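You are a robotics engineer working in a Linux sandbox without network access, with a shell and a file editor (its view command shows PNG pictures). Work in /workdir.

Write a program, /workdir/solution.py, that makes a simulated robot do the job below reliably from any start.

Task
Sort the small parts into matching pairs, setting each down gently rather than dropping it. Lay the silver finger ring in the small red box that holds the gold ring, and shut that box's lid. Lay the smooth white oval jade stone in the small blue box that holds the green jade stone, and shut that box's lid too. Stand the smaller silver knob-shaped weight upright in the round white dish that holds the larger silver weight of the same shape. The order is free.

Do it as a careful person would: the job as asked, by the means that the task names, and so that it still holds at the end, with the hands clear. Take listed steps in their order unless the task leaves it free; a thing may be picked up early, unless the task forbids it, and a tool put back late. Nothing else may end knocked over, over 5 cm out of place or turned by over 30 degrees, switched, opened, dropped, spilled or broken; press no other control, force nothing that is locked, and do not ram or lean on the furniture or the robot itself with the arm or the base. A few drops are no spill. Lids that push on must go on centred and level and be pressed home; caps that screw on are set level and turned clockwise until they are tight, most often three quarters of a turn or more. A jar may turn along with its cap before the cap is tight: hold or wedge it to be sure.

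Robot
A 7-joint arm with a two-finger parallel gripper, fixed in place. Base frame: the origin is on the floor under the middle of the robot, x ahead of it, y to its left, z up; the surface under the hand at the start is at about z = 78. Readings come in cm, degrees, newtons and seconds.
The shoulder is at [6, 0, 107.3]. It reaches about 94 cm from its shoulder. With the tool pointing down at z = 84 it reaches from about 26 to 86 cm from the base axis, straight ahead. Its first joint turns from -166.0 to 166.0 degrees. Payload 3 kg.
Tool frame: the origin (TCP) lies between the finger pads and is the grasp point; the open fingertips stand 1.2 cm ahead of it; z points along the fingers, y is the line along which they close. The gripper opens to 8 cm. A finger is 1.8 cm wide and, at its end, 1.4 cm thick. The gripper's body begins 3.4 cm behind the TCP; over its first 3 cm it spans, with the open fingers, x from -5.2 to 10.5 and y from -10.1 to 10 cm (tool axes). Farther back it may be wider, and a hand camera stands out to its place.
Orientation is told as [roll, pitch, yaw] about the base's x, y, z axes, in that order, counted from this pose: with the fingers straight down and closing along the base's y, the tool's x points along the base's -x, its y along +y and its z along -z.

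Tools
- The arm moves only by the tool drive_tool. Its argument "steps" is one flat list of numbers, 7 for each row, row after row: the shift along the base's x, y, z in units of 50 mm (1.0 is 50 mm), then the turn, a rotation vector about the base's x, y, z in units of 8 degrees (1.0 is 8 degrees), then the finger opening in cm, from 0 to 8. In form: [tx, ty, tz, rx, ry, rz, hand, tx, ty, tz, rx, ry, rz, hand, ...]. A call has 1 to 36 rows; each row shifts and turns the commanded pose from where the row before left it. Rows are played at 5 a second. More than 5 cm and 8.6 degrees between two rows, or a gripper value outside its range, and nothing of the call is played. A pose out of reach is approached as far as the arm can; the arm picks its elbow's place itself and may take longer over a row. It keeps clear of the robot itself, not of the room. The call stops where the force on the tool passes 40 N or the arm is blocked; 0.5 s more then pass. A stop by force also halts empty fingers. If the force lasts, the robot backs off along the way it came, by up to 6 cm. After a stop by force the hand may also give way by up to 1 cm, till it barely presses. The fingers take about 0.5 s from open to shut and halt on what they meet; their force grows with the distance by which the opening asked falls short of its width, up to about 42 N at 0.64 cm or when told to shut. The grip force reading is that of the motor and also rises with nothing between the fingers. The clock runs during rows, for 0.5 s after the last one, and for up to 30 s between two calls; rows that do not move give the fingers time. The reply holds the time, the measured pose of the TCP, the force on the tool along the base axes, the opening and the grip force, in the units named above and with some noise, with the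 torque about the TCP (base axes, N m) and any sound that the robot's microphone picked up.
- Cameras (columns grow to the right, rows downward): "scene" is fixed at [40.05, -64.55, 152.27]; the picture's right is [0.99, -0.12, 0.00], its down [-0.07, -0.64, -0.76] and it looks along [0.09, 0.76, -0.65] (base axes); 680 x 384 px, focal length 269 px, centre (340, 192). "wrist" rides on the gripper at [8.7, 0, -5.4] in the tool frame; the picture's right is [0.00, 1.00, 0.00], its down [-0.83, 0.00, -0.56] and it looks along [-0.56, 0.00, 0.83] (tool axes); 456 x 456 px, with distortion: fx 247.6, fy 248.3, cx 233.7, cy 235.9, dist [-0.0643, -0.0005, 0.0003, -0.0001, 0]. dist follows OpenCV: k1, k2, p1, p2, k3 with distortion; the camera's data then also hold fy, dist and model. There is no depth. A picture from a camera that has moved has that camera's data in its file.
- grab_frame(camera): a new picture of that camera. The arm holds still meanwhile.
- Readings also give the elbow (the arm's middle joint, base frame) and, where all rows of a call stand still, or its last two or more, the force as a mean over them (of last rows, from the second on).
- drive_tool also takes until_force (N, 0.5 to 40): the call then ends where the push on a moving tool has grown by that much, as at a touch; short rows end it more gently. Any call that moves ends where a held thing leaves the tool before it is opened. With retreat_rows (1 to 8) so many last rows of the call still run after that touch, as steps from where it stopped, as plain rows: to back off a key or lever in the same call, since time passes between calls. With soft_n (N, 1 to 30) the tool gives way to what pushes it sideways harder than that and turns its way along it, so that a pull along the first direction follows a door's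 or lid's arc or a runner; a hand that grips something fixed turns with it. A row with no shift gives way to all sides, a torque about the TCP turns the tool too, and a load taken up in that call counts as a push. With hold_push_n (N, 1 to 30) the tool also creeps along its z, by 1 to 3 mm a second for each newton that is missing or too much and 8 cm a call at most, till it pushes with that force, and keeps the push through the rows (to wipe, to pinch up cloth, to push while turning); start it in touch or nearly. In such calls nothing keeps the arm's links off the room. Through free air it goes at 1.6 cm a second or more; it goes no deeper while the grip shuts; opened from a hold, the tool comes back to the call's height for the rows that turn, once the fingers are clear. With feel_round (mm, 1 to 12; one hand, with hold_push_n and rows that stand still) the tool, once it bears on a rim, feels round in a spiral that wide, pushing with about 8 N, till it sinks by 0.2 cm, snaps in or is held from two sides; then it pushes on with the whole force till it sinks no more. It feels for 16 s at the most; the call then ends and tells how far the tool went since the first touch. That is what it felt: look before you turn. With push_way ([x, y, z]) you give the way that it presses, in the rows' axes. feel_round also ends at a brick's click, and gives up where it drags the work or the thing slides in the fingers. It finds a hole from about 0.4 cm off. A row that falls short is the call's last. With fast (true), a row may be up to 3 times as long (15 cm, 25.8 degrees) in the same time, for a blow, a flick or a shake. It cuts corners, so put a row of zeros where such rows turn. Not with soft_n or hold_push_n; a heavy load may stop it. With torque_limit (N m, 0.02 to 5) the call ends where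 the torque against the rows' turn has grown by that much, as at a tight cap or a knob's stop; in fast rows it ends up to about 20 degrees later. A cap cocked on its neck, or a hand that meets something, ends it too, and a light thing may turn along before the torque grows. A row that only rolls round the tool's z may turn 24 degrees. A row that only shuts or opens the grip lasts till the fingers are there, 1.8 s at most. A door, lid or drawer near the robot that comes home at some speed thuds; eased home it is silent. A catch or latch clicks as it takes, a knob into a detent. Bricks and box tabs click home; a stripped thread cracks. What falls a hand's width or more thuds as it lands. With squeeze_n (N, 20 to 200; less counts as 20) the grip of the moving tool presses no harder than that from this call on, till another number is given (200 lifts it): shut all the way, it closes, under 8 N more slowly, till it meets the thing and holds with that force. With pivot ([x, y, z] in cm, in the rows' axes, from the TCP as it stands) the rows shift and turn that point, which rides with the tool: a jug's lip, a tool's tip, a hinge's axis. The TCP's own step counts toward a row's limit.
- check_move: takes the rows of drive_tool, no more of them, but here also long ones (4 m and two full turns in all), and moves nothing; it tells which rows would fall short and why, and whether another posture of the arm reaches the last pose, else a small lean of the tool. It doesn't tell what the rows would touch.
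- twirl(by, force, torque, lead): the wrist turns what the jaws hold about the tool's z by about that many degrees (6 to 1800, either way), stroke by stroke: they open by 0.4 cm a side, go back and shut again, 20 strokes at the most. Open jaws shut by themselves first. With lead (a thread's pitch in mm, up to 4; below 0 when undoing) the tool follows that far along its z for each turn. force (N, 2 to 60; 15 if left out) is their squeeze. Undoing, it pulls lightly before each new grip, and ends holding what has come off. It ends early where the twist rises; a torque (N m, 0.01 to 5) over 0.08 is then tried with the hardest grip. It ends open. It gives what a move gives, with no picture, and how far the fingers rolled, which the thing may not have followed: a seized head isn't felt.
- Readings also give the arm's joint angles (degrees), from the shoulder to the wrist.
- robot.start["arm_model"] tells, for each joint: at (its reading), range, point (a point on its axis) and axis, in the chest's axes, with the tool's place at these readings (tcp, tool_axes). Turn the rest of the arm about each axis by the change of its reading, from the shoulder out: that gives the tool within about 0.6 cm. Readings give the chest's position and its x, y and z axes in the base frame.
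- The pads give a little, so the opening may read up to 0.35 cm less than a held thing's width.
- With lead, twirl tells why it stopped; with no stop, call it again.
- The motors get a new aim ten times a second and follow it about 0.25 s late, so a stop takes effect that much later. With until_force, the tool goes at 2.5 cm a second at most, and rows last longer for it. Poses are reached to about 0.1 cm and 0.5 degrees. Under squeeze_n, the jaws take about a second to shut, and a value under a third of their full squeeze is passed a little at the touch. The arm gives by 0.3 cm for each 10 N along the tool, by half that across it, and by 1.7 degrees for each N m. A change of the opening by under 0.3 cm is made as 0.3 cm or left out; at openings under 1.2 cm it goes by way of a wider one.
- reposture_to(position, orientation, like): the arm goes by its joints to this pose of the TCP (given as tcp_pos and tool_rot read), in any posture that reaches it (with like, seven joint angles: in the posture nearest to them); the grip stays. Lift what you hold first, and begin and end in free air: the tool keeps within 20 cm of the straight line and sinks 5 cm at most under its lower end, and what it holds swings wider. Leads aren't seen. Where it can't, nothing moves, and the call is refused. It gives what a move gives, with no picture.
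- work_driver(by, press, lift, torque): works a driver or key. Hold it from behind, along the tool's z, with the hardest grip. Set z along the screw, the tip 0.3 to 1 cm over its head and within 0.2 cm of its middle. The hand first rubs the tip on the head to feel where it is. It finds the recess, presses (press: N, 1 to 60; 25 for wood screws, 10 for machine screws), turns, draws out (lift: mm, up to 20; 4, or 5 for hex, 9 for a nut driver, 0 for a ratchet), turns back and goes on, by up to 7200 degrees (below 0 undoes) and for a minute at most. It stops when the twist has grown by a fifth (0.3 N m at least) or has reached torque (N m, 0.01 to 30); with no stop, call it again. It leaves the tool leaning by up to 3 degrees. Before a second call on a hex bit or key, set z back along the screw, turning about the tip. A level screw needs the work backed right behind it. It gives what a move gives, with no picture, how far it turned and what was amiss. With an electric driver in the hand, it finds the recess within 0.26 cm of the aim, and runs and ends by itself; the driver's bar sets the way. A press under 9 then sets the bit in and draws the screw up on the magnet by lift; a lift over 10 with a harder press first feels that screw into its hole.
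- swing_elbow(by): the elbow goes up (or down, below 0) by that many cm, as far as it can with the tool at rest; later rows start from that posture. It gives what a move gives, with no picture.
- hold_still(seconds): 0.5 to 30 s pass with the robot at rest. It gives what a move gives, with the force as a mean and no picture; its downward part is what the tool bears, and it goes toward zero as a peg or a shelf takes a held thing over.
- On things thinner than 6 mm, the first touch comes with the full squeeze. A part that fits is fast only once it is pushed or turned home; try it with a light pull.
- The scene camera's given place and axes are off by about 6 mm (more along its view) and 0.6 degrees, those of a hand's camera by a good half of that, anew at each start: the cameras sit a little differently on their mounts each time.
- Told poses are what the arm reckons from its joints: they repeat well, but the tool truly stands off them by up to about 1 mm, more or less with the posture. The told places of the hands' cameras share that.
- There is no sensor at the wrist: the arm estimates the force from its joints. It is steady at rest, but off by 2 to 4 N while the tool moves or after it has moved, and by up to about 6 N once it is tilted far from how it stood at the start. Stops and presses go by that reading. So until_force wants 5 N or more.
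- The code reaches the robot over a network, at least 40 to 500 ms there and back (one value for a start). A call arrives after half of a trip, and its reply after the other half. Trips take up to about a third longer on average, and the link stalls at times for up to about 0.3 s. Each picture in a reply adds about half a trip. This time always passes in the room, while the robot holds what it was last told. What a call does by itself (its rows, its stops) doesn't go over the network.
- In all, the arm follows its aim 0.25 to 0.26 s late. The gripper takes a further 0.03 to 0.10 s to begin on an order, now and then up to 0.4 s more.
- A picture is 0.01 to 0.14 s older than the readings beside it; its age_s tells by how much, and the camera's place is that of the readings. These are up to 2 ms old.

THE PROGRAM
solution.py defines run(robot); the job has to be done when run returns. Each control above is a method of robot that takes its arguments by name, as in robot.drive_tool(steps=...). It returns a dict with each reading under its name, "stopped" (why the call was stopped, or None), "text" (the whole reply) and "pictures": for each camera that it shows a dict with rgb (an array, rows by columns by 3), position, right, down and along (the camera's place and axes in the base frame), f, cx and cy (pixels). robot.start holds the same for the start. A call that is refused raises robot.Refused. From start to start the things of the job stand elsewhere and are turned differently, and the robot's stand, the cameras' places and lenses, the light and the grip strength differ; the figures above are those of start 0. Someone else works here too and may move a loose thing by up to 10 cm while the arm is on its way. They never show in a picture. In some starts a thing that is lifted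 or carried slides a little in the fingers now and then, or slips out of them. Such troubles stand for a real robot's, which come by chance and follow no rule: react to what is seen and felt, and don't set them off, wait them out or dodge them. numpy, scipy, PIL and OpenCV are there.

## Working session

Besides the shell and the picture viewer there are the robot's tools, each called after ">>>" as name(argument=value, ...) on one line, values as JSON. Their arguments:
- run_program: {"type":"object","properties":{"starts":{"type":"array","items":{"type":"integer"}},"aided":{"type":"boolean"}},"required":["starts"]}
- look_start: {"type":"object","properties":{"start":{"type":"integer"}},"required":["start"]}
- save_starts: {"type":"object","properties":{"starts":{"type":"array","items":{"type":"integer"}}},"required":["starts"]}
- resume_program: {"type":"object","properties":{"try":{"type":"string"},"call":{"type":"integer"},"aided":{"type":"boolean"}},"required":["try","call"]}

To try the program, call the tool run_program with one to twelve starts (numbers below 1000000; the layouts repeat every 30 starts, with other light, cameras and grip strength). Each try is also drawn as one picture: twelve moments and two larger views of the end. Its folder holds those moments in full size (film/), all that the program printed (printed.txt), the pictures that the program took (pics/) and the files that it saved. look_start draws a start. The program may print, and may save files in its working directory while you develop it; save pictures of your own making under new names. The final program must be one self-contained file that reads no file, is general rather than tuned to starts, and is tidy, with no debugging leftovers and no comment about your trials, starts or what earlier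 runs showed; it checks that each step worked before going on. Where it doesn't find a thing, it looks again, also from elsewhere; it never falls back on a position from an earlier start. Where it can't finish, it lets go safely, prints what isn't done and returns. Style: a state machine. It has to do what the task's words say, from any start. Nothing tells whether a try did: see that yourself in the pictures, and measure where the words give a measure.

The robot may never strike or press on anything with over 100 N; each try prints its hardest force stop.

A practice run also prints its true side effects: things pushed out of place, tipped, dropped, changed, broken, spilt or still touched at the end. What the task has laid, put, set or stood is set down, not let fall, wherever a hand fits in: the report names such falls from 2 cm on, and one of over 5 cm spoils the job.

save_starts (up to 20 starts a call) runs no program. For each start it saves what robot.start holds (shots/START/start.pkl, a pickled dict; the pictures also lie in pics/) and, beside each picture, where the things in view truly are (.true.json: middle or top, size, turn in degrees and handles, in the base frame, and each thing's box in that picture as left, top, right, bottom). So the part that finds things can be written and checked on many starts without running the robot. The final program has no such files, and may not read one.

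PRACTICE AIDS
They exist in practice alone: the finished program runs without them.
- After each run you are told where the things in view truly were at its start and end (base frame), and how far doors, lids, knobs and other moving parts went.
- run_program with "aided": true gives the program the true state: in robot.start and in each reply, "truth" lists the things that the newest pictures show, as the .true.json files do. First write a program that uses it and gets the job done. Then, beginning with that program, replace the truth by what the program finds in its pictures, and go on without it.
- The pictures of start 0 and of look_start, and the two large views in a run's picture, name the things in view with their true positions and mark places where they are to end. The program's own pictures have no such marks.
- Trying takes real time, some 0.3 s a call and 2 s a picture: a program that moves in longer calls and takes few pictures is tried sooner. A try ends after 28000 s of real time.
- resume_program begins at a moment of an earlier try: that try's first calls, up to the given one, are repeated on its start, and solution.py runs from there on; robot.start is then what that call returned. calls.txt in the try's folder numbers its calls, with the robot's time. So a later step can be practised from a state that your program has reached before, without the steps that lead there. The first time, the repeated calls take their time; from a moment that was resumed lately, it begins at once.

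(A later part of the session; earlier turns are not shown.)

```bash
cd /workdir && sed -n 1,520p solution.py
```

```text
"""Pairs the small parts: silver ring to the red box, white jade to the blue box, small weight to the dish.

The wrist camera surveys the bench, every thing is found by fitting its outline to the pictures, and each
grasp, set-down and route is chosen against a height map of what was seen. A state machine (Sorter) does
one pairing after the other and checks each step. Lengths are in cm and angles in degrees.

A thing's pose is (x, y, z of its foot, yaw). A tool pose is (x, y, z, yaw, lean): the hand camera rides
behind the heading `yaw`, and a positive lean swings the fingertips forward along that heading.
"""
import contextlib
import copy
import functools
import itertools
from dataclasses import dataclass, field, replace

import cv2
import numpy as np
from scipy.ndimage import label, maximum_filter, morphological_gradient
from scipy.optimize import least_squares
from scipy.spatial import cKDTree
from scipy.spatial.transform import Rotation

TABLE = 78.0
SHOULDER = np.array([6.0, 0.0, 107.3])
UP = np.array([0.0, 0.0, 1.0])


class Setback(Exception):
    """A step did not work out; the state machine decides how to go on."""


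# ---------------------------------------------------------------- geometry

def heading(angle):
    """Level unit vectors (x, y, 0) at the given angles."""
    angle = np.radians(angle)
    return np.stack([np.cos(angle), np.sin(angle), 0 * angle], -1)


def azimuth(point):
    offset = np.asarray(point)[..., :2] - SHOULDER[:2]
    return np.degrees(np.arctan2(offset[..., 1], offset[..., 0]))


def spacing(a, b):
    """Level distance between points."""
    return np.linalg.norm(np.asarray(a)[..., :2] - np.asarray(b)[..., :2], axis=-1)


def wrapped(angle, centre=0.0):
    return (angle - centre + 180) % 360 - 180 + centre


def skew(a, b):
    """The angle between the lines along which two poses point."""
    return wrapped(2 * (a[3] - b[3])) / 2


def turn(axis, angle):
    return Rotation.from_euler(axis, angle, degrees=True).as_matrix()


def tool_axes(yaw, lean):
    return turn("z", yaw) @ turn("y", -lean) @ np.diag([-1.0, 1.0, -1.0])


def placed(points, pose):
    """Points of a thing's own frame in the base frame."""
    return np.asarray(points) @ turn("z", pose[3]).T + pose[:3]


def span(low, high, step):
    """Even steps of at most `step` from low to high, both included."""
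    return np.linspace(low, high, int(np.ceil(abs(high - low) / step - 1e-9)) + 1)


def lattice(*axes):
    return np.stack(np.meshgrid(*axes, indexing="ij"), -1).reshape(-1, len(axes))


def disk(radius):
    size = 2 * round(radius) + 1
    return cv2.getStructuringElement(cv2.MORPH_ELLIPSE, (size, size))


def block(x, y, z, step=0.1):
    return lattice(span(*x, step), span(*y, step), span(*z, step))


def lathe(*profile, step=0.07):
    """Points on the surface of revolution through the (radius, height) pairs."""
    profile = np.array(profile, float)
    rows = [profile[:1]] + [np.linspace(a, b, 2 + int(np.linalg.norm(b - a) / step))
                            for a, b in zip(profile, profile[1:])]
    return np.vstack([r * heading(span(0, 360, min(15, 57 * step / max(r, step)))) + z * UP
                      for r, z in np.vstack(rows)])


def pebble(length, width, height, step=0.07):
    """Points on an ellipsoid that rests on z = 0."""
    arc = np.radians(span(0, 180, 22.5))
    return lathe(*zip(np.sin(arc) / 2, (1 - np.cos(arc)) / 2), step=step / length) * [length, width, height]


def fingers(opening, step):
    """Points of the two fingers in the tool frame: a straight tip, then a shank that thickens."""
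    tip = block((-0.9, 0.9), (0, 1.4), (-0.7, 1.2), step)
    shank = block((-1.0, 1.0), (0, 1), (-3.4, -0.7), step / 2.7)
    shank[:, 1] *= np.interp(shank[:, 2], (-3.4, -0.7), (2.7, 1.4))
    finger = np.vstack([tip, shank]) + [0, opening / 2, 0]
    return [finger, finger * [1, -1, 1]]


HAND_BODY = np.vstack([
    block((-2.8, 2.8), (-10.2, 10.2), (-4.6, -3.4), 0.4),
    block((-3.3, 3.3), (-10.2, 10.2), (-10.0, -4.6), 0.4),
    block((-5.35, 7.0), (-3.0, 3.0), (-10.0, -4.5), 0.4),
    block((6.8, 11.5), (-2.0, 2.0), (-9.0, -4.4), 0.4),
    block((-6.0, 6.0), (-6.0, 6.0), (-30.0, -10.0), 0.5)])


# ---------------------------------------------------------------- the things

def ramp(value, zero, one):
    return np.clip((value - zero) / (one - zero), 0, 1)


# Paints: how well (0 to 1) a pixel's log red, green and blue, relative to the bench, fit a material.
PAINTS = {
    "red": lambda r, g, b: ramp(r - np.maximum(g, b), 0.15, 0.3),
    "blue": lambda r, g, b: ramp(b - np.maximum(r, g), 0.05, 0.15) * ramp(r, -0.3, -0.6),
    "green": lambda r, g, b: ramp(g - np.maximum(r, b), 0.03, 0.12),
    "gold": lambda r, g, b: ramp(g - b, 0.0, 0.2),
    "silver": lambda r, g, b: ramp(np.ptp([r, g, b], axis=0), 0.32, 0.17) * ramp(g, -1.7, -1.1),
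    "polished": lambda r, g, b: PAINTS["silver"](r, g, b) * ramp(morphological_gradient(g, 5), 0.15, 0.4),
    "glint": lambda r, g, b: (ramp(morphological_gradient(g, 9), 0.25, 0.6) * ramp(maximum_filter(g, 9), -0.6, -0.2)
                              * ramp(np.ptp([r, g, b], axis=0), 0.9, 0.4)),
    "litter": lambda r, g, b: np.maximum(ramp(np.ptp([r, g, b], axis=0), 0.12, 0.28), ramp(g, -0.8, -1.2)),
    "white": lambda r, g, b: ramp(np.abs(g - r - 0.03) + np.abs(g - b) / 3, 0.12, 0.07) * ramp(g, -0.6, -0.2),
    "sapphire": lambda r, g, b: ramp(b - np.maximum(r, g), 0.1, 0.28),
    "bench": lambda r, g, b: ramp(np.ptp([r, g, b], axis=0), 0.32, 0.17) * ramp(g, -1.2, -0.8),
    "plain": lambda r, g, b: PAINTS["bench"](r, g, b) * ramp(morphological_gradient(g, 3), 0.15, 0.06),
    "pale": lambda r, g, b: ramp(np.ptp([r, g, b], axis=0), 0.32, 0.17) * ramp(g, -0.9, -0.25),
    "shade": lambda r, g, b: (r + g + b) / 3,
    "tint": lambda r, g, b: g - 0.7 * r - 0.3 * b,
    "black": lambda r, g, b: ramp(np.max([r, g, b], axis=0), -1.0, -1.4),
    "any": lambda r, g, b: ramp(g, -9.0, -8.0),
}

FLOOR = 0.4                                # thickness of the floors of boxes, dish and tray
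HINGE = np.array([0.0, 3.6, 2.7])          # in a box's frame; the lid opens toward +y
LID_TOP = 1.2                              # the shut lid's top above the hinge
LID_OPEN = 105
TRAY_HALF = np.array([12.0, 5.5])
COARSE = 99.0                              # a step that leaves only the corners of a solid


@dataclass(eq=False)
class Shape:
    """One way a thing can look."""
    surface: np.ndarray      # dense points, for collisions
    solids: list             # (points of a convex solid, its paint, how far out that shows), the uppermost first
    radius: float            # of the roughly round blot that it makes ...
    level: float             # ... at this height
    paint: str = None        # of that blot, if its colour alone gives it away
    ground: str = "bench"    # the paint all around it
    tint: float = 0          # by how much it is greener than that
    period: float = 0        # it looks the same after this turn; 0 if it is round
    least: float = 0.2       # the lowest outline score that counts as a find
    tilt: float = 0          # of a box's lid, or of a weight that has fallen over
    grips: list = ()         # (height at which the pads take it, height of the fingertips, what that costs)
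    grip_turns: list = ()    # (the tool's yaw against the thing's, what that costs)
    slimmest: float = 0      # the jaws do not hold it at a smaller opening
    smooth: bool = False     # it squirts out from under leaning pads unless it sits square and near their steep edge


def box_shape(paint, angle):
    def lid(step):
        parts = block((-2, 2), (-8.6, -7.1), (0.55, 0.95), step), block((-3.5, 3.5), (-7.1, -0.1), (0, 1.1), step)
        return [part @ turn("x", -angle).T + HINGE for part in parts]

    base = block((-3.5, 3.5), (-3.5, 3.5), (2.6, 2.6), 0.07)
    base[np.linalg.norm(np.maximum(np.abs(base[:, :2]) - 2.7, 0), axis=1) < 0.49, 2] = FLOOR
    mouth = block((-3.15, 3.15), (-3.15, 3.15), (2.55, 2.55), COARSE)
    solids = lid(COARSE) + [mouth, block((-3.44, 3.44), (-3.44, 3.44), (0.1, 2.55), COARSE)]
    return Shape(np.vstack([base, *lid(0.1)]), [(solid, paint, 0.8) for solid in solids],
                 radius=3.9, level=2.0, paint=paint, ground="any", period=360, least=0.26, tilt=angle)


def ring_shape(band_paint, gem_paint):
    gem = pebble(0.75, 0.75, 0.8) + [0, -1.22, 0]
    solids = [(lathe((0.88, 0.52)), None, 0.4), (lathe((1.11, 0.52)), band_paint, 0.9), (gem, gem_paint, 0.5)]
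    return Shape(np.vstack([lathe((0.9, 0.6), (1.1, 0.6), (1.1, 0)), gem]), solids,
                 radius=1.1, level=0.4, period=360, least=0.21, grips=[(0.4, 0, 0)], slimmest=1.6,
                 grip_turns=[(end + off, 0.03 * abs(off) + 6 * (abs(off) > 24))
                             for end in (90, 270) for off in (*range(-24, 25, 8), -45, 45, -68, 68, 90)])


def jade_shape(size, paint, tint):
    return Shape(pebble(*size), [(pebble(*size, step=0.4), paint, 0.7)], radius=(size[0] + size[1]) / 4,
                 level=size[2] / 2, ground="pale", tint=tint, period=180, least=0.37, grips=[(size[2] / 2, 0, 0)],
                 grip_turns=[(end + off, 0.002 * off ** 2) for end in (0, 180) for off in (*range(-45, 46, 5), 90)],
                 slimmest=1.3, smooth=True)


def tray_shape():
    points = block(*((-half, half) for half in TRAY_HALF), (1.2, 1.2))
    rim = points[(np.abs(points[:, :2]) > TRAY_HALF - 0.35).any(1)]
    return Shape(rim, [], radius=2.0, level=1.1, period=180, least=0.48)


def weight_shape(scale):
    top, knob, body = [(0.58, 3.22)], [(0.73, 3.12), (0.73, 2.9)], [(0.89, 2.2), (0.89, 0)]
    solids = [(lathe(*part, step=COARSE) * scale, "silver" if part is body else "polished", 0.8)
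              for part in (top, knob, body[:1], body)]
    return Shape(lathe((0, 3.2), *top, *knob, *body) * scale, solids, radius=0.8 * scale, level=2.6 * scale,
                 ground="plain", least=0.135, grips=[(1.9, 1.15, 0), (3.0, 2.3, 4), (3.0, 2.55, 6)],
                 slimmest=1.0, grip_turns=[(angle, 0) for angle in range(0, 360, 10)])


def fallen_weight_shape():
    """The small weight on its side, with its knob toward +x; mirrored light runs along it in streaks."""
    def laid(*profile, step=COARSE):
        return lathe(*profile, step=step) @ turn("y", 90).T + [-1.5, 0, 0.89]

    knob, body = [(0.45, 3.18), (0.7, 3.0), (0.7, 2.85), (0.45, 2.7)], [(0.87, 2.1), (0.87, 0)]
    solids = [(laid((radius, 0.2), (radius, 1.9)), "glint", 1) for radius in (0.2, 0.5)]
    solids += [(laid(*part), "glint", 0.6) for part in (body, knob)]
    return Shape(laid(*knob, *body, step=0.07), solids, radius=1.1, level=0.89, paint="glint", period=360, least=0.12,
                 tilt=90, grips=[(0.89, 0, 0)], slimmest=1.0,
                 grip_turns=[(angle, 3 * (angle % 180 > 0) + 3 * (angle % 90 > 0)) for angle in range(0, 360, 15)])


def dish_shape():
    inner, outer, foot = (4.3, 4.1), (4.6, 4.1), (3.9, 0)
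    solids = [(lathe(*part, step=COARSE), "silver", 0.6) for part in ([inner], [outer], [outer, foot])]
    surface = lathe((0, FLOOR), (3.55, FLOOR), inner, outer)
    return Shape(surface, solids, radius=4.5, level=4.1, ground="any", least=0.36)


@dataclass(eq=False)
class Thing:
    name: str
    shapes: list                # the ways it can look, the expected one first
    pose: np.ndarray = None     # None while it is not found
    shape: Shape = None

    def looks(self):
        """Until it has been found, a thing is taken to be as expected."""
        return self.shapes if self.shape else self.shapes[:1]

    def points(self):
        return placed(self.shape.surface, self.pose)


# ---------------------------------------------------------------- vision

CAMERA_SEAT = np.array([8.66, 0.0, -5.41])
CAMERA_AXES = np.array([[0, 1, 0], [-0.827, 0, -0.562], [-0.562, 0, 0.827]]).T
OPEN_PADS = np.array([[0.12, -4.45, 0.16], [0.12, 4.45, 0.16]])   # middles of the pads with the jaws wide open
TINT_BANDS = np.array([0.05, 0.12, 0.2, 0.3])                     # either side of an outline, in radii


class View:
    """A wrist picture. `mount` is the shared correction (shift, rotation vector) of the camera's seat."""

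    def __init__(self, picture, opening, mount, load=None):
        self.rgb, self.mount = picture["rgb"], mount
        self.told_origin = np.array(picture["position"], float)
        axes = np.array([picture["right"], picture["down"], picture["along"]], float).T
        self.told_axes = Rotation.from_matrix(axes).as_matrix()
        self.focal = np.array([picture["f"], picture.get("fy", picture["f"])])
        self.centre = np.array([picture["cx"], picture["cy"]])
        self.distortion = np.array(picture.get("dist", [0.0] * 5), float)
        self.apply_mount()
        self.clear = self._beside_hand(opening, load)
        self.smooth = cv2.GaussianBlur(self.rgb.astype(np.float32), (0, 0), 0.9)
        self.smooth /= np.percentile(self.smooth[self.clear], 70, axis=0)
        self.layers = {}

    def apply_mount(self):
        self.origin = self.told_origin + self.told_axes @ self.mount[:3]
        self.axes = self.told_axes @ Rotation.from_rotvec(self.mount[3:]).as_matrix()

    def _beside_hand(self, opening, load):
        """Mask of the pixels that the hand does not cover."""
        covered = np.zeros(self.rgb.shape[:2], np.uint8)
        tip = block((-1.2, 1.2), (-0.3, 1.9), (-0.9, 1.7), COARSE)
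        root = block((-1.4, 1.6), (-0.3, 3.2), (-3.4, -3.4), COARSE)
        finger = np.vstack([tip, root]) + [0, opening / 2, 0]
        for solid in [finger, finger * [1, -1, 1]] + ([] if load is None else [1.2 * load]):
            corners = self.project_hand(solid, self.mount).astype(np.int32)
            cv2.fillConvexPoly(covered, cv2.convexHull(corners), 1)
        covered[int(0.91 * len(covered)):] = 1
        return covered == 0

    def _pixels(self, local):
        flat = local[..., :2] / np.maximum(local[..., 2:], 1e-3)
        r2 = np.minimum((flat ** 2).sum(-1, keepdims=True), 3.5)
        k1, k2 = self.distortion[:2]
        return flat * (1 + r2 * (k1 + r2 * k2)) * self.focal + self.centre

    def project(self, points):
        return self._pixels((points - self.origin) @ self.axes).astype(np.float32)

    def project_hand(self, points, mount):
        """Pixels of points given in the tool frame."""
        return self._pixels(((points - CAMERA_SEAT) @ CAMERA_AXES - mount[:3])
                            @ Rotation.from_rotvec(mount[3:]).as_matrix())

    def sights(self, pixels):
        """Unit rays through the pixels, in the camera's axes."""
        matrix = np.array([[self.focal[0], 0, self.centre[0]], [0, self.focal[1], self.centre[1]], [0, 0, 1]])
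        flat = cv2.undistortPointsIter(np.asarray(pixels, float).reshape(-1, 1, 2), matrix, self.distortion,
                                       None, None, (cv2.TERM_CRITERIA_COUNT, 20, 0)).reshape(-1, 2)
        rays = np.column_stack([flat, np.ones(len(flat))])
        return rays / np.linalg.norm(rays, axis=1, keepdims=True)

    def paint(self, name):
        if name not in self.layers:
            tones = np.log(self.smooth + 0.05).transpose(2, 0, 1)
            self.layers[name] = np.where(self.clear, PAINTS[name](*tones), np.nan).astype(np.float32)
        return self.layers[name]

    def edges(self, blur):
        """Per pixel (cos, sin) of twice the gradient's angle, of length near 1 on the crest of an edge."""
        blur = round(blur)
        if blur not in self.layers:
            gx, gy = (cv2.Sobel(self.smooth, cv2.CV_32F, dx, 1 - dx) / 8 for dx in (1, 0))
            xx, yy, xy = (gx * gx).mean(2), (gy * gy).mean(2), (gx * gy).mean(2)
            slope = np.sqrt(xx + yy) + 1e-6
            crest = cv2.dilate(slope, np.ones((3, 3))) * cv2.dilate(slope, np.ones((13, 13)))
            faint = 0.02 * (self.smooth.mean(2) + 0.15)
            layer = np.dstack([xx - yy, 2 * xy]) / (slope * np.sqrt(crest + faint ** 2))[..., None]
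            if blur:
                layer = cv2.GaussianBlur(layer, (0, 0), blur) * np.float32(np.hypot(1, blur / 2))
            layer[~self.clear] = np.nan
            self.layers[blur] = layer
        return self.layers[blur]

    def without(self, things):
        """A copy of the picture with these things masked out."""
        covered, other = np.zeros(self.clear.shape, np.uint8), copy.copy(self)
        for thing in things:
            if thing.pose is not None and self.axes[:, 2] @ (thing.pose[:3] - self.origin) > 8:
                cv2.fillConvexPoly(covered, cv2.convexHull(self.project(thing.points()).astype(np.int32)), 1)
        other.clear, other.layers = self.clear & (cv2.dilate(covered, disk(2)) == 0), {}
        return other

    def shows(self, point, radius=0.0):
        """Whether the level disc round the point is in the picture and clear of the hand."""
        marks = point + radius * np.vstack([np.zeros(3), heading(np.arange(0, 360, 45))])
        return bool(np.isfinite(sample(self.paint("any"), self.project(marks[None]))).all())


def sample(layer, pixels):
    """The layer's values at a table of pixels; NaN outside the picture."""
    return cv2.remap(layer, pixels.astype(np.float32), None, cv2.INTER_LINEAR, borderValue=(np.nan,) * 3)


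def pad_pixels(views):
    """Middles of the two black finger pads, which stay sharp in the mean of many pictures."""
    grey, middles = np.mean([view.smooth.mean(2) for view in views], axis=0), []
    for u, v in views[0].project_hand(OPEN_PADS, np.zeros(6)).astype(int):
        patch = grey[v - 50:v + 50, u - 50:u + 50]
        dark = patch < 0.55 * np.percentile(patch, 10) + 0.45 * np.percentile(patch, 65)
        dark = cv2.morphologyEx(dark.astype(np.uint8), cv2.MORPH_OPEN, np.ones((5, 5)))
        _, labels, _, centroids = cv2.connectedComponentsWithStats(dark)
        pad = np.bincount(labels[40:60, 40:60].ravel(), minlength=2)[1:].argmax() + 1
        middles.append(centroids[pad] + [u - 50, v - 50])
    return np.array(middles)


def feature_pairs(views):
    """For features seen in two pictures: the pictures' indices (n, 2) and the rays to them (n, 2, 3)."""
    sift, features, pairs, rays = cv2.SIFT_create(contrastThreshold=0.015), {}, [], []
    for index, view in enumerate(views):
        grey = np.clip(170 * view.smooth.mean(2), 0, 255).astype(np.uint8)
        keys, codes = sift.detectAndCompute(grey, cv2.erode(view.clear.astype(np.uint8), np.ones((15, 15))))
        if len(keys) > 2:
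            features[index] = view.sights([np.subtract(key.pt, 0.25) for key in keys]), codes
    for i, j in itertools.combinations(features, 2):
        if 3 < np.linalg.norm(views[i].origin - views[j].origin) < 45:
            for best, second in cv2.BFMatcher().knnMatch(features[i][1], features[j][1], k=2):
                if best.distance < 0.75 * second.distance:
                    pairs.append((i, j))
                    rays.append((features[i][0][best.queryIdx], features[j][0][best.trainIdx]))
    return np.reshape(pairs, (-1, 2)).astype(int), np.reshape(rays, (-1, 2, 3))


def calibrate(views, mount):
    """Corrects `mount` so that the pads show where they are and the rays to each feature meet."""
    pads, (pairs, rays) = pad_pixels(views), feature_pairs(views)
    axes = np.array([view.told_axes for view in views])[pairs]
    origins = np.array([view.told_origin for view in views])[pairs]
    doubt = np.array([0.3, 0.3, 0.4, 0.006, 0.006, 0.006])

    def residuals(guess, scale):
        world = np.einsum("nkij,nkj->nki", axes, rays @ Rotation.from_rotvec(guess[3:]).as_matrix().T)
        ends = origins + axes @ guess[:3]
        normals = np.cross((ends[:, 1] - ends[:, 0])[:, None], world)
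        miss = views[0].focal[0] * (normals[:, 0] * world[:, 1]).sum(1) / np.linalg.norm(normals, axis=(1, 2))
        return np.concatenate([0.3 * miss / np.hypot(1, miss / scale), guess / doubt,
                               4 * (views[0].project_hand(OPEN_PADS, guess) - pads).ravel()])

    for scale in (3.0, 1.0):
        mount[:] = least_squares(residuals, mount, x_scale=doubt, args=(scale,)).x
    for view in views:
        view.apply_mount()


def alignment(view, pixels, along, blur):
    """From -1 to 1: whether edges at the pixels run in the directions `along`."""
    twice = 2 * np.arctan2(along[..., 1], along[..., 0])
    found = sample(view.edges(blur), pixels)
    return -found[..., 0] * np.cos(twice) - found[..., 1] * np.sin(twice)


def rim_marks(pixels):
    """The pixels' convex hull, evenly spread points on it and its direction at these."""
    hull = cv2.convexHull(pixels)[:, 0]
    loop = np.vstack([hull, hull[:1]])
    length = np.concatenate([[0], np.cumsum(np.linalg.norm(np.diff(loop, axis=0), axis=1))])
    marks = (np.arange(32)[:, None] + [0.3, 0.7]) / 32 * length[-1]
    ends = np.stack([np.interp(marks, length, loop[:, 0]), np.interp(marks, length, loop[:, 1])], -1)
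    return hull, ends.mean(1), ends[:, 1] - ends[:, 0]


def outline_scores(shape, view, pose, shifts, blur):
    """How well the picture shows the shape's outline and paints at `pose` moved by each of `shifts`."""
    middle = pose[:3] + shape.level * UP
    offsets = (view.project(middle + shifts) - view.project(middle))[:, None]
    blur *= view.focal[0] / np.linalg.norm(middle - view.origin)

    def around(paint, points, centre, *scales):
        return sample(view.paint(paint), np.vstack([centre + scale * (points - centre) for scale in scales]) + offsets)

    hulls, edges, paints = [], [], []
    for solid, paint, scale in shape.solids:
        hull, points, along = rim_marks(view.project(placed(solid, pose)))
        free = [all(cv2.pointPolygonTest(other, tuple(point), True) < -0.5 for other in hulls) for point in points]
        hulls.append(hull)
        if any(free):
            edges.append(alignment(view, points[free] + offsets, along[free], blur))
            inside = around(paint or shape.ground, points[free], points.mean(0), scale)
            paints.append(np.nan_to_num(inside, nan=0.85).mean(1))
    edges = np.hstack(edges)
    outline = np.nansum(edges, axis=1) / np.where(np.isfinite(edges), 1.0, 0.3).sum(1)
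    points = rim_marks(np.vstack(hulls))[1]
    if shape.tint:
        inner, outer = (around("tint", points, points.mean(0), *(1 + side * TINT_BANDS)) for side in (-1, 1))
        greener = np.nan_to_num(inner - outer).reshape(len(shifts), len(TINT_BANDS), -1).mean(1)
        outline = np.tanh(greener / shape.tint).mean(1) * (0.45 + 0.9 * outline)
    ground = np.nan_to_num(around(shape.ground, points, points.mean(0), 1.35), nan=0.7).mean(1)
    return outline * (0.15 + 0.85 * np.min(paints, axis=0)) * (0.1 + 0.9 * ground ** 2)


def fit(shape, views, pose, slack, yaw_slack=180):
    """The best (score, pose) of the shape within about `slack` of `pose`; of several pictures, two must bear it out."""
    step = min(max(0.12 * shape.radius, slack / 12), 0.5)
    yaw_step = 15 if shape.period else 0
    half = min(yaw_slack, shape.period / 2)
    sideways, turns, score = span(-slack, slack, step), span(-half, half, 15), 0.0
    for _ in range(5):
        shifts = lattice(sideways, sideways, [0])
        scores = np.array([[outline_scores(shape, view, pose + [0, 0, 0, angle], shifts, 0.6 * step)
                            for angle in turns] for view in views])
        i, j = np.unravel_index(np.argmax(scores.mean(0)), scores.shape[1:])
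        pose, score = pose + [*shifts[j], turns[i]], np.sort(scores[:, i, j])[-2:][0]
        step, yaw_step = step / 2, yaw_step / 2
        sideways, turns = step * np.arange(-3, 4), np.unique(yaw_step * np.arange(-1, 2))
    return score, pose


def tray_fit(shape, view, point, yaw, cell=0.07):
    """The best (score, pose) of a tray that has this yaw and reaches to near the point; its rim is a bright line."""
    x, y = (np.arange(-half, half, cell) for half in 2 * TRAY_HALF + 3)
    grid = placed(lattice(x, y, [shape.level]), [*point[:2], TABLE, yaw]).reshape(len(x), -1, 3)
    shade, crest = sample(view.paint("shade"), view.project(grid)), np.round((TRAY_HALF - 0.18) / cell).astype(int)
    totals = 0
    for across, along in ((0, np.array([1, 0])), (1, np.array([0, 1]))):
        line = cv2.GaussianBlur(shade, tuple(1 + 8 * along), 3)
        before, after = (line - np.roll(line, side, across) for side in (-4, 4))
        ridge = np.tanh(6 * np.minimum(before, after) + 1.5 * (before + after))
        sums = cv2.blur(np.dstack([np.nan_to_num(ridge), np.where(np.isnan(ridge), 0.5, 1)]),
                        tuple(1 + 2 * crest[1 - across] * along)) * crest[1 - across]
        totals = totals + np.roll(sums, crest[across], across) + np.roll(sums, -crest[across], across)
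    within = (np.abs(x[:, None]) < TRAY_HALF[0] + 3) & (np.abs(y) < TRAY_HALF[1] + 3)
    scores = within * totals[..., 0] / totals[..., 1]
    best = np.unravel_index(scores.argmax(), scores.shape)
    return scores[best], np.array([*grid[best][:2], TABLE, yaw])


def blots(shape, view, allowed, most):
    """Up to `most` places where the picture shows a round outline, or a patch of paint, of the shape's size."""
    cell = min(shape.radius / 4, 0.4)
    ticks = np.arange(-28, 28, cell)
    below = view.origin + 10 * view.axes[:, 2] * [1, 1, 0]
    grid = lattice(below[0] + ticks, below[1] + ticks, [TABLE + shape.level]).reshape(len(ticks), -1, 3)
    ways = heading(np.arange(0, 360, 18))
    if shape.paint:
        patch = np.nan_to_num(sample(view.paint(shape.paint), view.project(grid)))
        strength = cv2.GaussianBlur(patch, (0, 0), 0.6 * shape.radius / cell)
    else:
        middles, strength = view.project(grid), 0.0
        per_cm = [view.project(grid + axis) - middles for axis in np.eye(3)[:2]]
        for x, y, _ in ways:
            rim = view.project(grid + shape.radius * np.array([x, y, 0]))
            strength += np.nan_to_num(alignment(view, rim, x * per_cm[1] - y * per_cm[0], 2)) / len(ways)
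    size = round(shape.radius / cell)
    ranks = strength * (strength == maximum_filter(strength, 2 * size))
    if shape.paint:                             # an open lid makes a patch much longer than its box
        ranks[::size, ::size] += 0.3 * strength[::size, ::size]
    spots = grid[ranks > 0.15][np.argsort(-ranks[ranks > 0.15])] - shape.level * UP
    return list(spots[allowed(spots)][:most])


def nearest_views(shape, views, spot):
    """The three nearest of the pictures that would show the shape at the spot."""
    showing = [view for view in views if view.shows(spot[:3] + shape.level * UP, min(shape.radius, 1.5))]
```

```bash
cd /workdir && sed -n 520,1040p solution.py
```

```text
    showing = [view for view in views if view.shows(spot[:3] + shape.level * UP, min(shape.radius, 1.5))]
    return sorted(showing, key=lambda view: spacing(view.origin, spot))[:3]


def solitude(shape, views, pose):
    """1 where the ground round the shape is even, down to 0.5 where the shape seems part of something larger."""
    steps = []
    for view in views:
        rim = rim_marks(view.project(placed(shape.surface, pose)))[1]
        steps.append(np.diff(sample(view.paint("shade"), (1.35 * rim - 0.35 * rim.mean(0))[None])))
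    return 1 - 0.5 * ramp(np.nansum(np.abs(steps)) / (1 + np.isfinite(steps).sum()), 0.045, 0.08)


def search(shape, views, ground, allowed, most=14):
    """All fits of the shape at the blots that two of the pictures show, as (score, pose)."""
    tried, finds = [], []
    for spot in (spot for view in views for spot in blots(shape, view, allowed, most)):
        showing = nearest_views(shape, views, spot)
        if len(showing) > 1 and all(spacing(spot, other) > 0.6 * shape.radius for other in tried):
            tried.append(spot)
            slack = shape.radius if shape.paint else 0.8 * shape.radius
            score, pose = fit(shape, showing, np.array([*spot[:2], ground(spot), 0]), slack)
            finds.append((score * (solitude(shape, showing, pose) if shape.smooth else 1), pose))
    return finds


# ---------------------------------------------------------------- the arm

SQUEEZE = 20
POST = 113      # the azimuth at which the arm would meet the post on its stand
UPPER_ARM, FOREARM, FOREARM_KINK, WRIST_OFFSET, FLANGE = 32.66, 39.28, np.radians(12.1), 8.8, 20.7


def posture(poses):
    """At the tool poses, with the elbow up: the wrist's distance from the shoulder, and its twist off mid-range."""
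    poses = np.atleast_2d(poses)
    lean, ahead = np.radians(poses[:, 4:]), heading(poses[:, 3])
    along, front = ahead * np.sin(lean) - UP * np.cos(lean), ahead * np.cos(lean) + UP * np.sin(lean)
    side = np.cross(front, along)
    wrist = flange = poses[:, :3] - FLANGE * along - SHOULDER
    for _ in range(3):
        reach = np.linalg.norm(wrist, axis=1, keepdims=True)
        bend = np.arccos(np.clip((reach ** 2 + FOREARM ** 2 - UPPER_ARM ** 2) / (2 * FOREARM * reach), -1, 1))
        slope = bend + FOREARM_KINK - np.arcsin(wrist[:, 2:] / reach)
        forearm = heading(azimuth(wrist + SHOULDER)) * np.cos(slope) - UP * np.sin(slope)
        twist = np.arctan2(-(forearm * side).sum(1), (forearm * front).sum(1))[:, None]
        wrist = flange - WRIST_OFFSET * (front * np.cos(twist) - side * np.sin(twist))
    return np.linalg.norm(wrist, axis=1), wrapped(np.degrees(twist[:, 0]), poses[:, 3] - azimuth(poses)) - 45


def strain(poses):
    """Cost of the arm's posture at the tool poses; infinite where it cannot take them."""
    reach, twist = np.abs(posture(poses))
    swing = 20 * ramp(reach, 68, 62)           # a bent arm gains twist by swinging its elbow
    possible = (reach < 71.5) & (twist < 162 + swing) & (spacing(poses, SHOULDER) > 25) & (azimuth(poses) < POST)
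    return np.where(possible, 1.5 * np.maximum(reach - 70.4, 0) + 0.08 * np.maximum(twist - 150, 0), np.inf)


def tool_pose(position, yaw, lean=0.0):
    """A tool pose with the yaw counted the way the wrist can turn to it."""
    twist = posture([*position[:3], yaw, lean])[1][0]
    return np.array([*position[:3], yaw + wrapped(twist) - twist, lean])


def raised(pose, height):
    return np.array([*pose[:2], height, *pose[3:]])


def between(a, b, shift, angle):
    """The poses after a on the way to b, at most `shift` and `angle` apart."""
    count = max(1, np.linalg.norm((b - a)[:3]) / shift, np.linalg.norm((b - a)[3:]) / angle)
    return np.linspace(a, b, int(np.ceil(count)) + 1)[1:]


class Arm:
    def __init__(self, robot):
        self.robot, self.reading = robot, robot.start
        self.mount = np.zeros(6)
        self.opening = 8.0          # as last commanded
        self.load = None            # points of the held part in the tool frame
        self.clicks = 0
        self._adopt_reading()

    def _adopt_reading(self):
        """Takes the measured pose as the one that the next rows start from."""
        position = self.reading["tcp_pos"]
        self.axes = turn("xyz", self.reading["tool_rot"]) @ tool_axes(0, 0)
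        yaw = np.degrees(np.arctan2(-self.axes[0, 1], self.axes[1, 1]))
        yaw = wrapped(yaw, azimuth(position) - self.reading["joint angles"][6])
        self.pose = np.array([*position, yaw, np.degrees(np.arcsin(self.axes[:, 2] @ heading(yaw)))])

    @property
    def width(self):
        return self.reading["gripper_width"]

    def _call(self, control, **arguments):
        try:
            self.reading = control(**arguments)
        except self.robot.Refused as refusal:
            raise Setback(f"the robot refused: {refusal}") from refusal
        self.clicks += "click" in self.reading["text"]

    def _play(self, poses, **options):
        """Drives through the poses; False if the robot stopped before the last."""
        for first in range(0, len(poses), 36):
            rows, position, axes = [], self.pose[:3], self.axes
            for pose in poses[first:first + 36]:
                spin = Rotation.from_matrix(tool_axes(*pose[3:]) @ axes.T).as_rotvec(degrees=True)
                rows += [*(pose[:3] - position) / 5, *spin / 8, self.opening]
                position, axes = pose[:3], tool_axes(*pose[3:])
            self._call(self.robot.drive_tool, steps=[float(value) for value in rows], squeeze_n=SQUEEZE, **options)
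            self._adopt_reading()
            if self.reading["stopped"] or np.linalg.norm(position - self.pose[:3]) > 0.6:
                return False
            self.pose += 0.6 * (pose - self.pose)       # each move ends a little off at random
            self.axes = tool_axes(*self.pose[3:])
        return True

    def _through(self, goals, pace, angle=7.0):
        ends = [self.pose, *goals]
        return np.vstack([between(a, b, pace, angle) for a, b in zip(ends, ends[1:])])

    def move(self, *goals, pace=3.0):
        """Moves through the goals, `pace` cm a row."""
        if not self._play(self._through(goals, pace)):
            raise Setback(self.reading["stopped"] or "the arm fell short of its goal")

    def feel(self, *goals, force=6, pace=0.3):
        """Moves through the goals until the tool meets something; True if it did."""
        return not self._play(self._through(goals, pace), until_force=force)

    def rise(self, height):
        """Goes straight up, after a touch too."""
        if self.pose[2] < height - 2:
            self._play(self._through([raised(self.pose, self.pose[2] + 2)], 0.7))
            if np.linalg.norm(self.pose[:3] - self.reading["tcp_pos"]) > 0.2:
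                self._adopt_reading()
        if self.pose[2] < height:
            self.move(raised(self.pose, height), pace=2.0)

    def grip(self, opening):
        if opening != self.opening:
            self.opening = float(np.clip(opening, 0, 8))
            self._play([self.pose] * 2)

    def reposture(self, goal):
        """Goes to a nearby goal in free air: by the joints, which keeps the elbow up, or else straight."""
        like = np.array(self.reading["joint angles"])
        like[::2] = azimuth(goal), 0, 0, azimuth(goal) - goal[3]
        try:
            self._call(self.robot.reposture_to, position=goal[:3].tolist(), like=like.tolist(),
                       orientation=[0.0, -float(goal[4]), float(wrapped(goal[3]))])
            self._adopt_reading()
        except Setback:
            self.move(goal)

    def cruise(self, *goals):
        """Makes a long move in legs, undoing the sideways drift of the elbow, which would shorten the reach."""
        for goal in self._through(goals, 22, 90):
            self.move(goal, pace=3.0 if self.load is None else 2.0)
            if abs(self.reading["joint angles"][2]) > 22 and abs(posture(goal)[1][0]) < 145:
                self._call(self.robot.swing_elbow, by=15)

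    def look(self):
        picture = self.robot.grab_frame(camera="wrist")["pictures"]["wrist"]
        return View(picture, self.width, self.mount, self.load)


# ---------------------------------------------------------------- the scene

NEAR = 16       # a thing that has been moved is searched for this far around


def bench_edge(views):
    """The bench's front edge as a pose: its point nearest to the shoulder, x along it and y into the bench."""
    distances, along = np.arange(15, 65, 0.5), np.arange(-45, 46, 3.0)
    line = lattice(along, distances, [0]).reshape(len(along), -1, 3)
    foot, best = np.array([*SHOULDER[:2], TABLE]), (-np.inf, None)
    shades = [np.where(view.clear, np.log(view.smooth.mean(2) + 0.05), np.nan) for view in views]
    for yaw in np.arange(-180, 180):
        points = placed(line, [*foot, yaw])
        shade = np.vstack([sample(layer, view.project(points)) for view, layer in zip(views, shades)])
        rises = np.nansum(np.tanh(shade[:, 2:] - shade[:, :-2]), axis=0)
        if rises.max() > best[0]:
            best = rises.max(), np.array([*foot + distances[rises.argmax() + 1] * heading(yaw + 90), yaw])
    return best[1]


def stereo_points(views):
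    """Points in space from a row of equally turned pictures, each checked against both its neighbours."""
    matcher = cv2.StereoSGBM_create(0, 192, 5, P1=200, P2=1600, disp12MaxDiff=1, uniquenessRatio=10,
                                    speckleWindowSize=60, speckleRange=2, mode=cv2.STEREO_SGBM_MODE_HH)
    focal, (rows, columns) = views[0].focal[0], views[0].clear.shape
    right = views[-1].origin - views[0].origin
    right *= np.sign(right @ views[0].axes[:, 0]) / np.linalg.norm(right)
    down = np.cross(views[0].axes[:, 2], right)
    v, u = np.indices((rows, columns))[..., None]
    rays = ((u - columns / 2) * right + (v - rows / 2) * down) / focal + np.cross(right, down)
    pixels = [view.project(view.origin + rays) for view in views]
    greys = [np.clip(200 * np.sqrt(np.nan_to_num(sample(view.smooth, uv)).mean(2)), 0, 255).astype(np.uint8)
             for view, uv in zip(views, pixels)]

    def nearness(i, j):
        base = (views[j].origin - views[i].origin) @ right
        flip = 1 if base > 0 else -1
        pair = [np.pad(greys[k][:, ::flip], ((0, 0), (192, 0))) for k in (i, j)]
        return matcher.compute(*pair)[:, 192:][:, ::flip] / 16 / abs(base)

    points = [np.empty((0, 3))]
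    for i in range(1, len(views) - 1):
        a, b = nearness(i, i - 1), nearness(i, i + 1)
        textured = cv2.blur(np.abs(cv2.Sobel(greys[i], cv2.CV_32F, 1, 0)), (3, 3)) > 20
        good = (a > 2) & (np.abs(a - b) < 0.2) & textured & np.isfinite(sample(views[i].paint("any"), pixels[i]))
        points.append(views[i].origin + rays[good] * (2 * focal / (a + b)[good])[:, None])
    return np.vstack(points)


def black_points(views, edge):
    """Points of the large bodies on the bench that are black from everywhere, and so too dark for stereo."""
    size = 161, 40, 19
    points = placed(lattice(*map(np.arange, size)) + [-80, 0, 4], edge).reshape(size[0], -1, 3)
    black = np.array([sample(view.paint("black"), view.project(points)) for view in views])
    bodies, _ = label((((black > 0.5).sum(0) >= 2) & ~(black < 0.5).any(0)).reshape(size))
    solid = np.isin(bodies, [body for body in np.unique(bodies[..., 0]) if body and (bodies == body).sum() > 150])
    core = cv2.erode(solid.any(2).astype(np.uint8), disk(4)) > 0
    solid[core] = True
    return points.reshape(*size, 3)[solid]


@dataclass(eq=False)
class Pairing:
    """One part of the job: `part` goes into `holder`, beside its `mate`."""
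    part: Thing
    holder: Thing
    mate: Thing
    has_lid: bool = True
    inside: bool = False
    shut: bool = False
    setbacks: int = 0
    nudges: int = 0
    fell: bool = False                              # the part has slipped out from some height
    lost_at: np.ndarray = None                      # where it went missing, until that place has been searched
    misses: list = field(default_factory=list)      # tool poses at which the fingers met something

    @property
    def done(self):
        return self.inside and (self.shut or not self.has_lid)


class Scene:
    """What is known of the bench."""

    def __init__(self):
        def box(name, paint):
            return Thing(name, [box_shape(paint, angle) for angle in (LID_OPEN, 0, 80, 55, 25)])

        self.pairings = [
            Pairing(Thing("white jade", [jade_shape((3.2, 1.9, 1.1), "white", 0.02)]),
                    box("blue box", "blue"), Thing("green jade", [jade_shape((3.0, 2.2, 1.0), "green", 0.15)])),
            Pairing(Thing("silver ring", [ring_shape("silver", "sapphire")]),
                    box("red box", "red"), Thing("gold ring", [ring_shape("gold", "green")])),
            Pairing(Thing("small weight", [weight_shape(1.0), fallen_weight_shape()]),
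                    Thing("white dish", [dish_shape()]), Thing("large weight", [weight_shape(1.24)]), has_lid=False)]
        self.holders = [pairing.holder for pairing in self.pairings]
        self.parts = [pairing.part for pairing in self.pairings]
        self.tray = Thing("tray", [tray_shape()])
        self.things = self.holders + self.parts + [pairing.mate for pairing in self.pairings] + [self.tray]
        self.edge = None
        self.fixtures = np.empty((0, 3))
        self.shadows = np.empty((0, 3))      # space beside black bodies that may or may not be taken
        self.litter = np.empty((0, 3))       # small things round the part that was last looked at
        self.bare = np.empty((0, 3))         # spots where a part could be set down
        self.untouched = []                  # pictures from before anything was taken up

    def on_bench(self, points):
        """Points in the frame of the bench's edge."""
        return (np.asarray(points)[..., :3] - self.edge[:3]) @ turn("z", self.edge[3])

    def points(self, without=()):
        things = [thing for thing in self.things if thing.pose is not None and thing not in without]
        return np.vstack([self.fixtures] + [thing.points() for thing in things])

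    def drop_risk(self, points, holder):
        """How bad it would be to lose a part above each of the points, on its way to the holder."""
        wrong = [other.pose for other in self.holders if other is not holder and other.pose is not None]
        return ramp(self.on_bench(points)[:, 1], 14, 2) + sum(2 * ramp(spacing(points, pose), 10, 5) for pose in wrong)

    def note_fixtures(self, views):
        """Keeps everything tall that is not one of the holders."""
        def tall(points):
            near = (self.on_bench(points)[:, 1] > 0) & (spacing(points, SHOULDER) < 110)
            return points[near & (points[:, 2] > TABLE + 2)]

        self.shadows = tall(black_points(views, self.edge))
        self.fixtures = np.vstack([tall(stereo_points(views)), self.shadows[self.shadows[:, 2] > TABLE + 17]])
        self.fixtures[self.fixtures[:, 2] > TABLE + 17, 2] = TABLE + 50     # their tops were out of sight
        for holder in self.holders:
            if holder.pose is not None:
                self._single_out(holder)

    def _single_out(self, thing):
        """Drops the points that belong to the thing from the fixtures."""
        tree, margin = cKDTree(thing.points()), 1.2 if thing in self.parts else 2.5
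        self.fixtures, self.shadows = (points[tree.query(points, distance_upper_bound=margin)[0] > margin]
                                       for points in (self.fixtures, self.shadows))

    def note_surroundings(self, part, view):
        """Keeps the tray round a stone, and whatever is coloured or dark next to the part."""
        if part.shape.smooth:
            shape = self.tray.shapes[0]
            fits = [tray_fit(shape, view, part.pose, self.edge[3] + off) for off in span(-6, 6, 1)]
            self._accept(self.tray, [(score / shape.least, pose, shape) for score, pose in fits])
        view = view.without([part, *self.holders])
        spots = block((-6, 6), (-6, 6), (0.5, 0.5)).reshape(121, 121, 3) + part.pose[:3]
        patches = (sample(view.paint("litter"), view.project(spots)) > 0.5).astype(np.uint8)
        self.litter = spots[cv2.morphologyEx(patches, cv2.MORPH_OPEN, disk(3)) > 0] + 0.7 * UP

    def note_bare_spots(self, views):
        """Keeps the pictures, and the places that look blank in most of those that show them."""
        self.untouched = views
        spots = placed(lattice(span(-60, 60, 3), span(9, 33, 3), [0]), self.edge)
        patches = spots[:, None] + block((-3, 3), (-3, 3), (0, 0), 0.3)
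        contrast = np.array([np.ptp(sample(view.paint("shade"), view.project(patches)), axis=1) for view in views])
        self.bare = spots[(contrast < 0.3).sum(0) > (contrast > 0.3).sum(0)]

    def ground(self, point):
        """Height of what a part at the point lies on."""
        tray = self.tray.pose
        on_tray = tray is not None and (np.abs((point[:3] - tray[:3]) @ turn("z", tray[3]))[:2] < TRAY_HALF).all()
        return TABLE + FLOOR * on_tray

    def _may_lie(self, thing, spots):
        fine = (self.on_bench(spots)[:, 1] > -1) & (spacing(spots, SHOULDER) < 93)
        for other in self.holders + self.parts:
            if other is not thing and other.pose is not None:
                fine &= spacing(spots, other.pose) > other.shape.radius
        return fine

    def sightings(self, thing, views, shapes, near=None):
        """Where the thing seems to be, anywhere or close to a point: (merit, pose, shape), the best first."""
        def allowed(spots):
            return self._may_lie(thing, spots) & (True if near is None else spacing(spots, near) < NEAR)

        def is_new(score, pose, shape):
            before = nearest_views(shape, self.untouched, pose)
            return score > shape.least and (not before or fit(shape, before, pose, 0.4, 0)[0] < 0.3 * score)

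        def ground(spot):
            return TABLE + FLOOR / 2 if shapes[0].smooth else self.ground(spot)     # a stone may be on or off its tray

        finds = [(score / shape.least, pose, shape) for shape in shapes
                 for score, pose in search(shape, views, ground, allowed)
                 if allowed(pose[None])[0] and (not (thing in self.parts and shape.tilt) or is_new(score, pose, shape))]
        return sorted(finds, key=lambda find: -find[0])

    def _accept(self, thing, finds):
        merit, pose, shape = max(finds, key=lambda find: find[0], default=(0, None, None))
        if merit >= 1:
            thing.pose, thing.shape = pose, shape
        return merit >= 1

    def find(self, thing, views, near=None, shapes=None):
        """Searches the pictures for the thing, as it last looked unless `shapes` are given."""
        if not self._accept(thing, self.sightings(thing, views, shapes or [thing.shape or thing.shapes[0]], near)):
            return False
        if thing in self.parts:
            views = nearest_views(thing.shape, views, thing.pose) or views
            self.note_surroundings(thing, views[0])
            thing.pose[2] = self.ground(thing.pose)
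            self.refit(thing, views)
        self._single_out(thing)
        return True

    def refit(self, thing, views, shapes=None):
        """Fits the thing anew about where it was; less proof is asked for where it has stayed in place."""
        fits = [(*fit(shape, views, thing.pose, 1.2, 30), shape) for shape in shapes or [thing.shape]]
        return self._accept(thing, [(score / shape.least * (1.5 if spacing(pose, thing.pose) < 0.4 else 1), pose, shape)
                                    for score, pose, shape in fits])

    def still_there(self, thing, view):
        score, pose = fit(thing.shape, [view], thing.pose, 1.0, 0)
        return score > 0.6 * thing.shape.least and spacing(pose, thing.pose) < 0.75

    def find_inside(self, thing, holder, view):
        """Searches the holder's floor for the thing."""
        finds = []
        for shape in thing.shapes:
            tint = 0 if thing in self.parts else shape.tint
            shape = replace(shape, ground=holder.shape.paint or "any", tint=tint, least=0.17)
            score, pose = fit(shape, [view], holder.pose + [0, 0, FLOOR, 0], 2.3)
            finds.append((score / shape.least, pose, shape))
        return self._accept(thing, finds)


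# ---------------------------------------------------------------- planning

# Clearances that are tried, and what it costs to go without each.
FINGER_MARGINS, FINGER_COSTS = np.array([0.1, 0.2, 0.3, 0.5, 0.8]), np.array([np.inf, 3, 1.5, 0.7, 0.3])
BODY_MARGINS, BODY_COSTS = np.array([0.6, 1.2, 1.8, 2.8, 5.2]), np.array([np.inf, 3, 2, 1.2, 0.5])
BODY_HEADROOM = np.array([0.35, 0.7, 1.1, 1.5, 1.5])
CRUISE = TABLE + 15          # the tool's height on its way, clear of the open lids
CLOSE_LOOK = 5.0             # the last picture is taken this far above a goal
TIP_GAP = 0.08               # between the fingertips and the ground in a grasp
LEANS = (0, 5, 10, 15, 20, 25, -10, -15, -20, -25, -30, -35, -40, -45)


class Relief:
    """Height maps of a cloud of points, one for each margin by which it is grown sideways."""

    def __init__(self, points, cell, margins):
        points = points if len(points) else TABLE * UP[None]
        self.cell, self.corner = cell, points[:, :2].min(0) - margins[-1] - 1
        cells = np.round((points[:, :2] - self.corner) / cell).astype(int)
        top = np.full(cells.max(0) + int((margins[-1] + 1) / cell), TABLE, np.float32)
        np.maximum.at(top, tuple(cells.T), points[:, 2].astype(np.float32))
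        self.size = top.shape
        self.maps = np.stack([cv2.dilate(top, disk(margin / cell)).ravel() for margin in margins])

    def lowest(self, underside, positions, yaw):
        """Per position and margin, the lowest tool height at which `underside` stays above the map."""
        middles = ((np.asarray(positions)[:, :2] - self.corner) / self.cell + 0.5).astype(np.float32)
        offsets = (underside @ turn("z", yaw).T / self.cell).astype(np.float32)
        x, y = (np.clip(middles[:, k, None] + offsets[:, k], 0, self.size[k] - 1).astype(int) for k in (0, 1))
        return (self.maps.take(x * self.size[1] + y, axis=1) - underside[:, 2].astype(np.float32)).max(2).T


def underside(points, lean, cell):
    """The lowest of the tool-frame points in each cell of the ground, with the tool at yaw 0."""
    points = points @ tool_axes(0, lean).T
    cells = np.floor(points[:, :2] / cell).astype(int) @ [1, 1000]
    order = np.lexsort((points[:, 2] - 0.01 * np.abs(points[:, :2]).sum(1), cells))
    return points[order[np.unique(cells[order], return_index=True)[1]]]


@functools.lru_cache(maxsize=None)
def body_underside(lean):
    return underside(HAND_BODY, lean, 1.0)


@functools.lru_cache(maxsize=None)
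def finger_underside(lean, opening):
    return underside(np.vstack(fingers(opening, 0.15)), lean, 0.25)


@functools.lru_cache(maxsize=None)
def gap_underside(lean, opening):
    return underside(block((-0.9, 0.9), (-opening / 2, opening / 2), (-0.7, 1.2), 0.15), lean, 0.25)


def tip_depth(lean):
    """How far the fingertips' lowest edge lies below the TCP."""
    return 1.2 * np.cos(np.radians(lean)) + 0.9 * abs(np.sin(np.radians(lean)))


def pad_span(lean, bite):
    """The pads' level section `bite` above their lowest edge: how far its middle lies ahead of the TCP, its length."""
    sin, cos = abs(np.sin(np.radians(lean))), np.cos(np.radians(lean))
    length = min(bite / max(sin, 0.01), 1.8) / cos
    return np.sign(lean) * (1.2 * sin - 0.9 * cos - bite * sin / cos + length / 2), length


def settling(part, tool):
    """By how much the closing jaws would turn the part: an oval stone lines up with them, unless taken by its ends."""
    askew = skew(part.pose, tool)
    return askew if part.shape.smooth and abs(askew) < 60 else 0


def needs_squaring(part, tool):
    """Whether the part lies so askew between strongly leaning pads that they would squeeze it out."""
    return abs(tool[4]) > 17 and abs(settling(part, tool)) > 17


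def righting(part, tool):
    """The change of the tool's lean that would bring the held part upright."""
    return part.shape.tilt * round(heading(part.pose[3]) @ heading(tool[3])) * (abs(skew(part.pose, tool)) < 8)


@dataclass(order=True)
class Plan:
    cost: float
    pose: np.ndarray = field(compare=False)
    opening: float = field(compare=False, default=0.0)
    width: float = field(compare=False, default=0.0)       # of what the jaws are to close on


class Planner:
    """Chooses tool poses and routes in the scene as it stands, for a tool that is now at `start`."""

    def __init__(self, scene, start):
        self.scene, self.start, points = scene, start, scene.points()
        self.fine, self.coarse = Relief(points, 0.1, FINGER_MARGINS), Relief(points, 0.3, BODY_MARGINS)
        self.others = Relief(scene.points(without=scene.parts), 0.1, [0.1])
        self.shadows, self.litter = Relief(scene.shadows, 0.5, [1.0]), Relief(scene.litter, 0.1, [0.1, 0.4])

    def hand_cost(self, poses):
        """Cost of the posture and of the hand's body being close to things, for equally turned poses."""
        body = body_underside(round(poses[0, 4]))
        tight = poses[:, 2:3] < self.coarse.lowest(body, poses, poses[0, 3]) + BODY_HEADROOM
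        doubtful = poses[:, 2] < self.shadows.lowest(body, poses, poses[0, 3])[:, 0]
        effort = 0.003 * abs(poses[0, 3] - self.start[3]) + 0.05 * abs(poses[0, 4])
        awkward = np.maximum(strain(poses), np.minimum(strain(poses * [1, 1, 0, 1, 1] + [0, 0, CRUISE, 0, 0]), 4))
        return awkward + np.where(tight, BODY_COSTS, 0).sum(1) + 2.5 * doubtful + effort

    def finger_cost(self, poses, opening):
        """Cost of the fingers being close to things, or of anything but a part lying between them."""
        def touches(relief, shape):
            return poses[:, 2:3] < relief.lowest(shape(round(poses[0, 4]), round(opening, 1)), poses, poses[0, 3])

        littered = touches(self.litter, finger_underside) | touches(self.litter, gap_underside)
        tight = touches(self.fine, finger_underside) | touches(self.others, gap_underside)
        return np.where(tight, FINGER_COSTS, 0).sum(1) + littered @ [12, 3]

    def grasp(self, part, lean, grip, misses):
        """The best way to take the part at this lean and with this one of its grips, unlike the ways that failed."""
        best, shape, (level, tips, grip_cost) = Plan(np.inf, None), part.shape, grip
        middle, length = pad_span(lean, level - tips - TIP_GAP)
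        middle -= 0.25 * shape.smooth * np.sign(lean) * ramp(abs(lean), 8, 18)
        offsets = lattice(np.array([0, -0.25, 0.25]) * ramp(length, 1.3, 1.8), [0, -0.15, 0.15], [0])
        hold_cost = grip_cost + (2 + 2 * shape.smooth) * max(1.8 - length, 0) + np.abs(offsets) @ [2, 2, 0]
        offsets += [-middle, 0, tips + TIP_GAP + tip_depth(lean)]
        for angle, awkwardness in shape.grip_turns:
```

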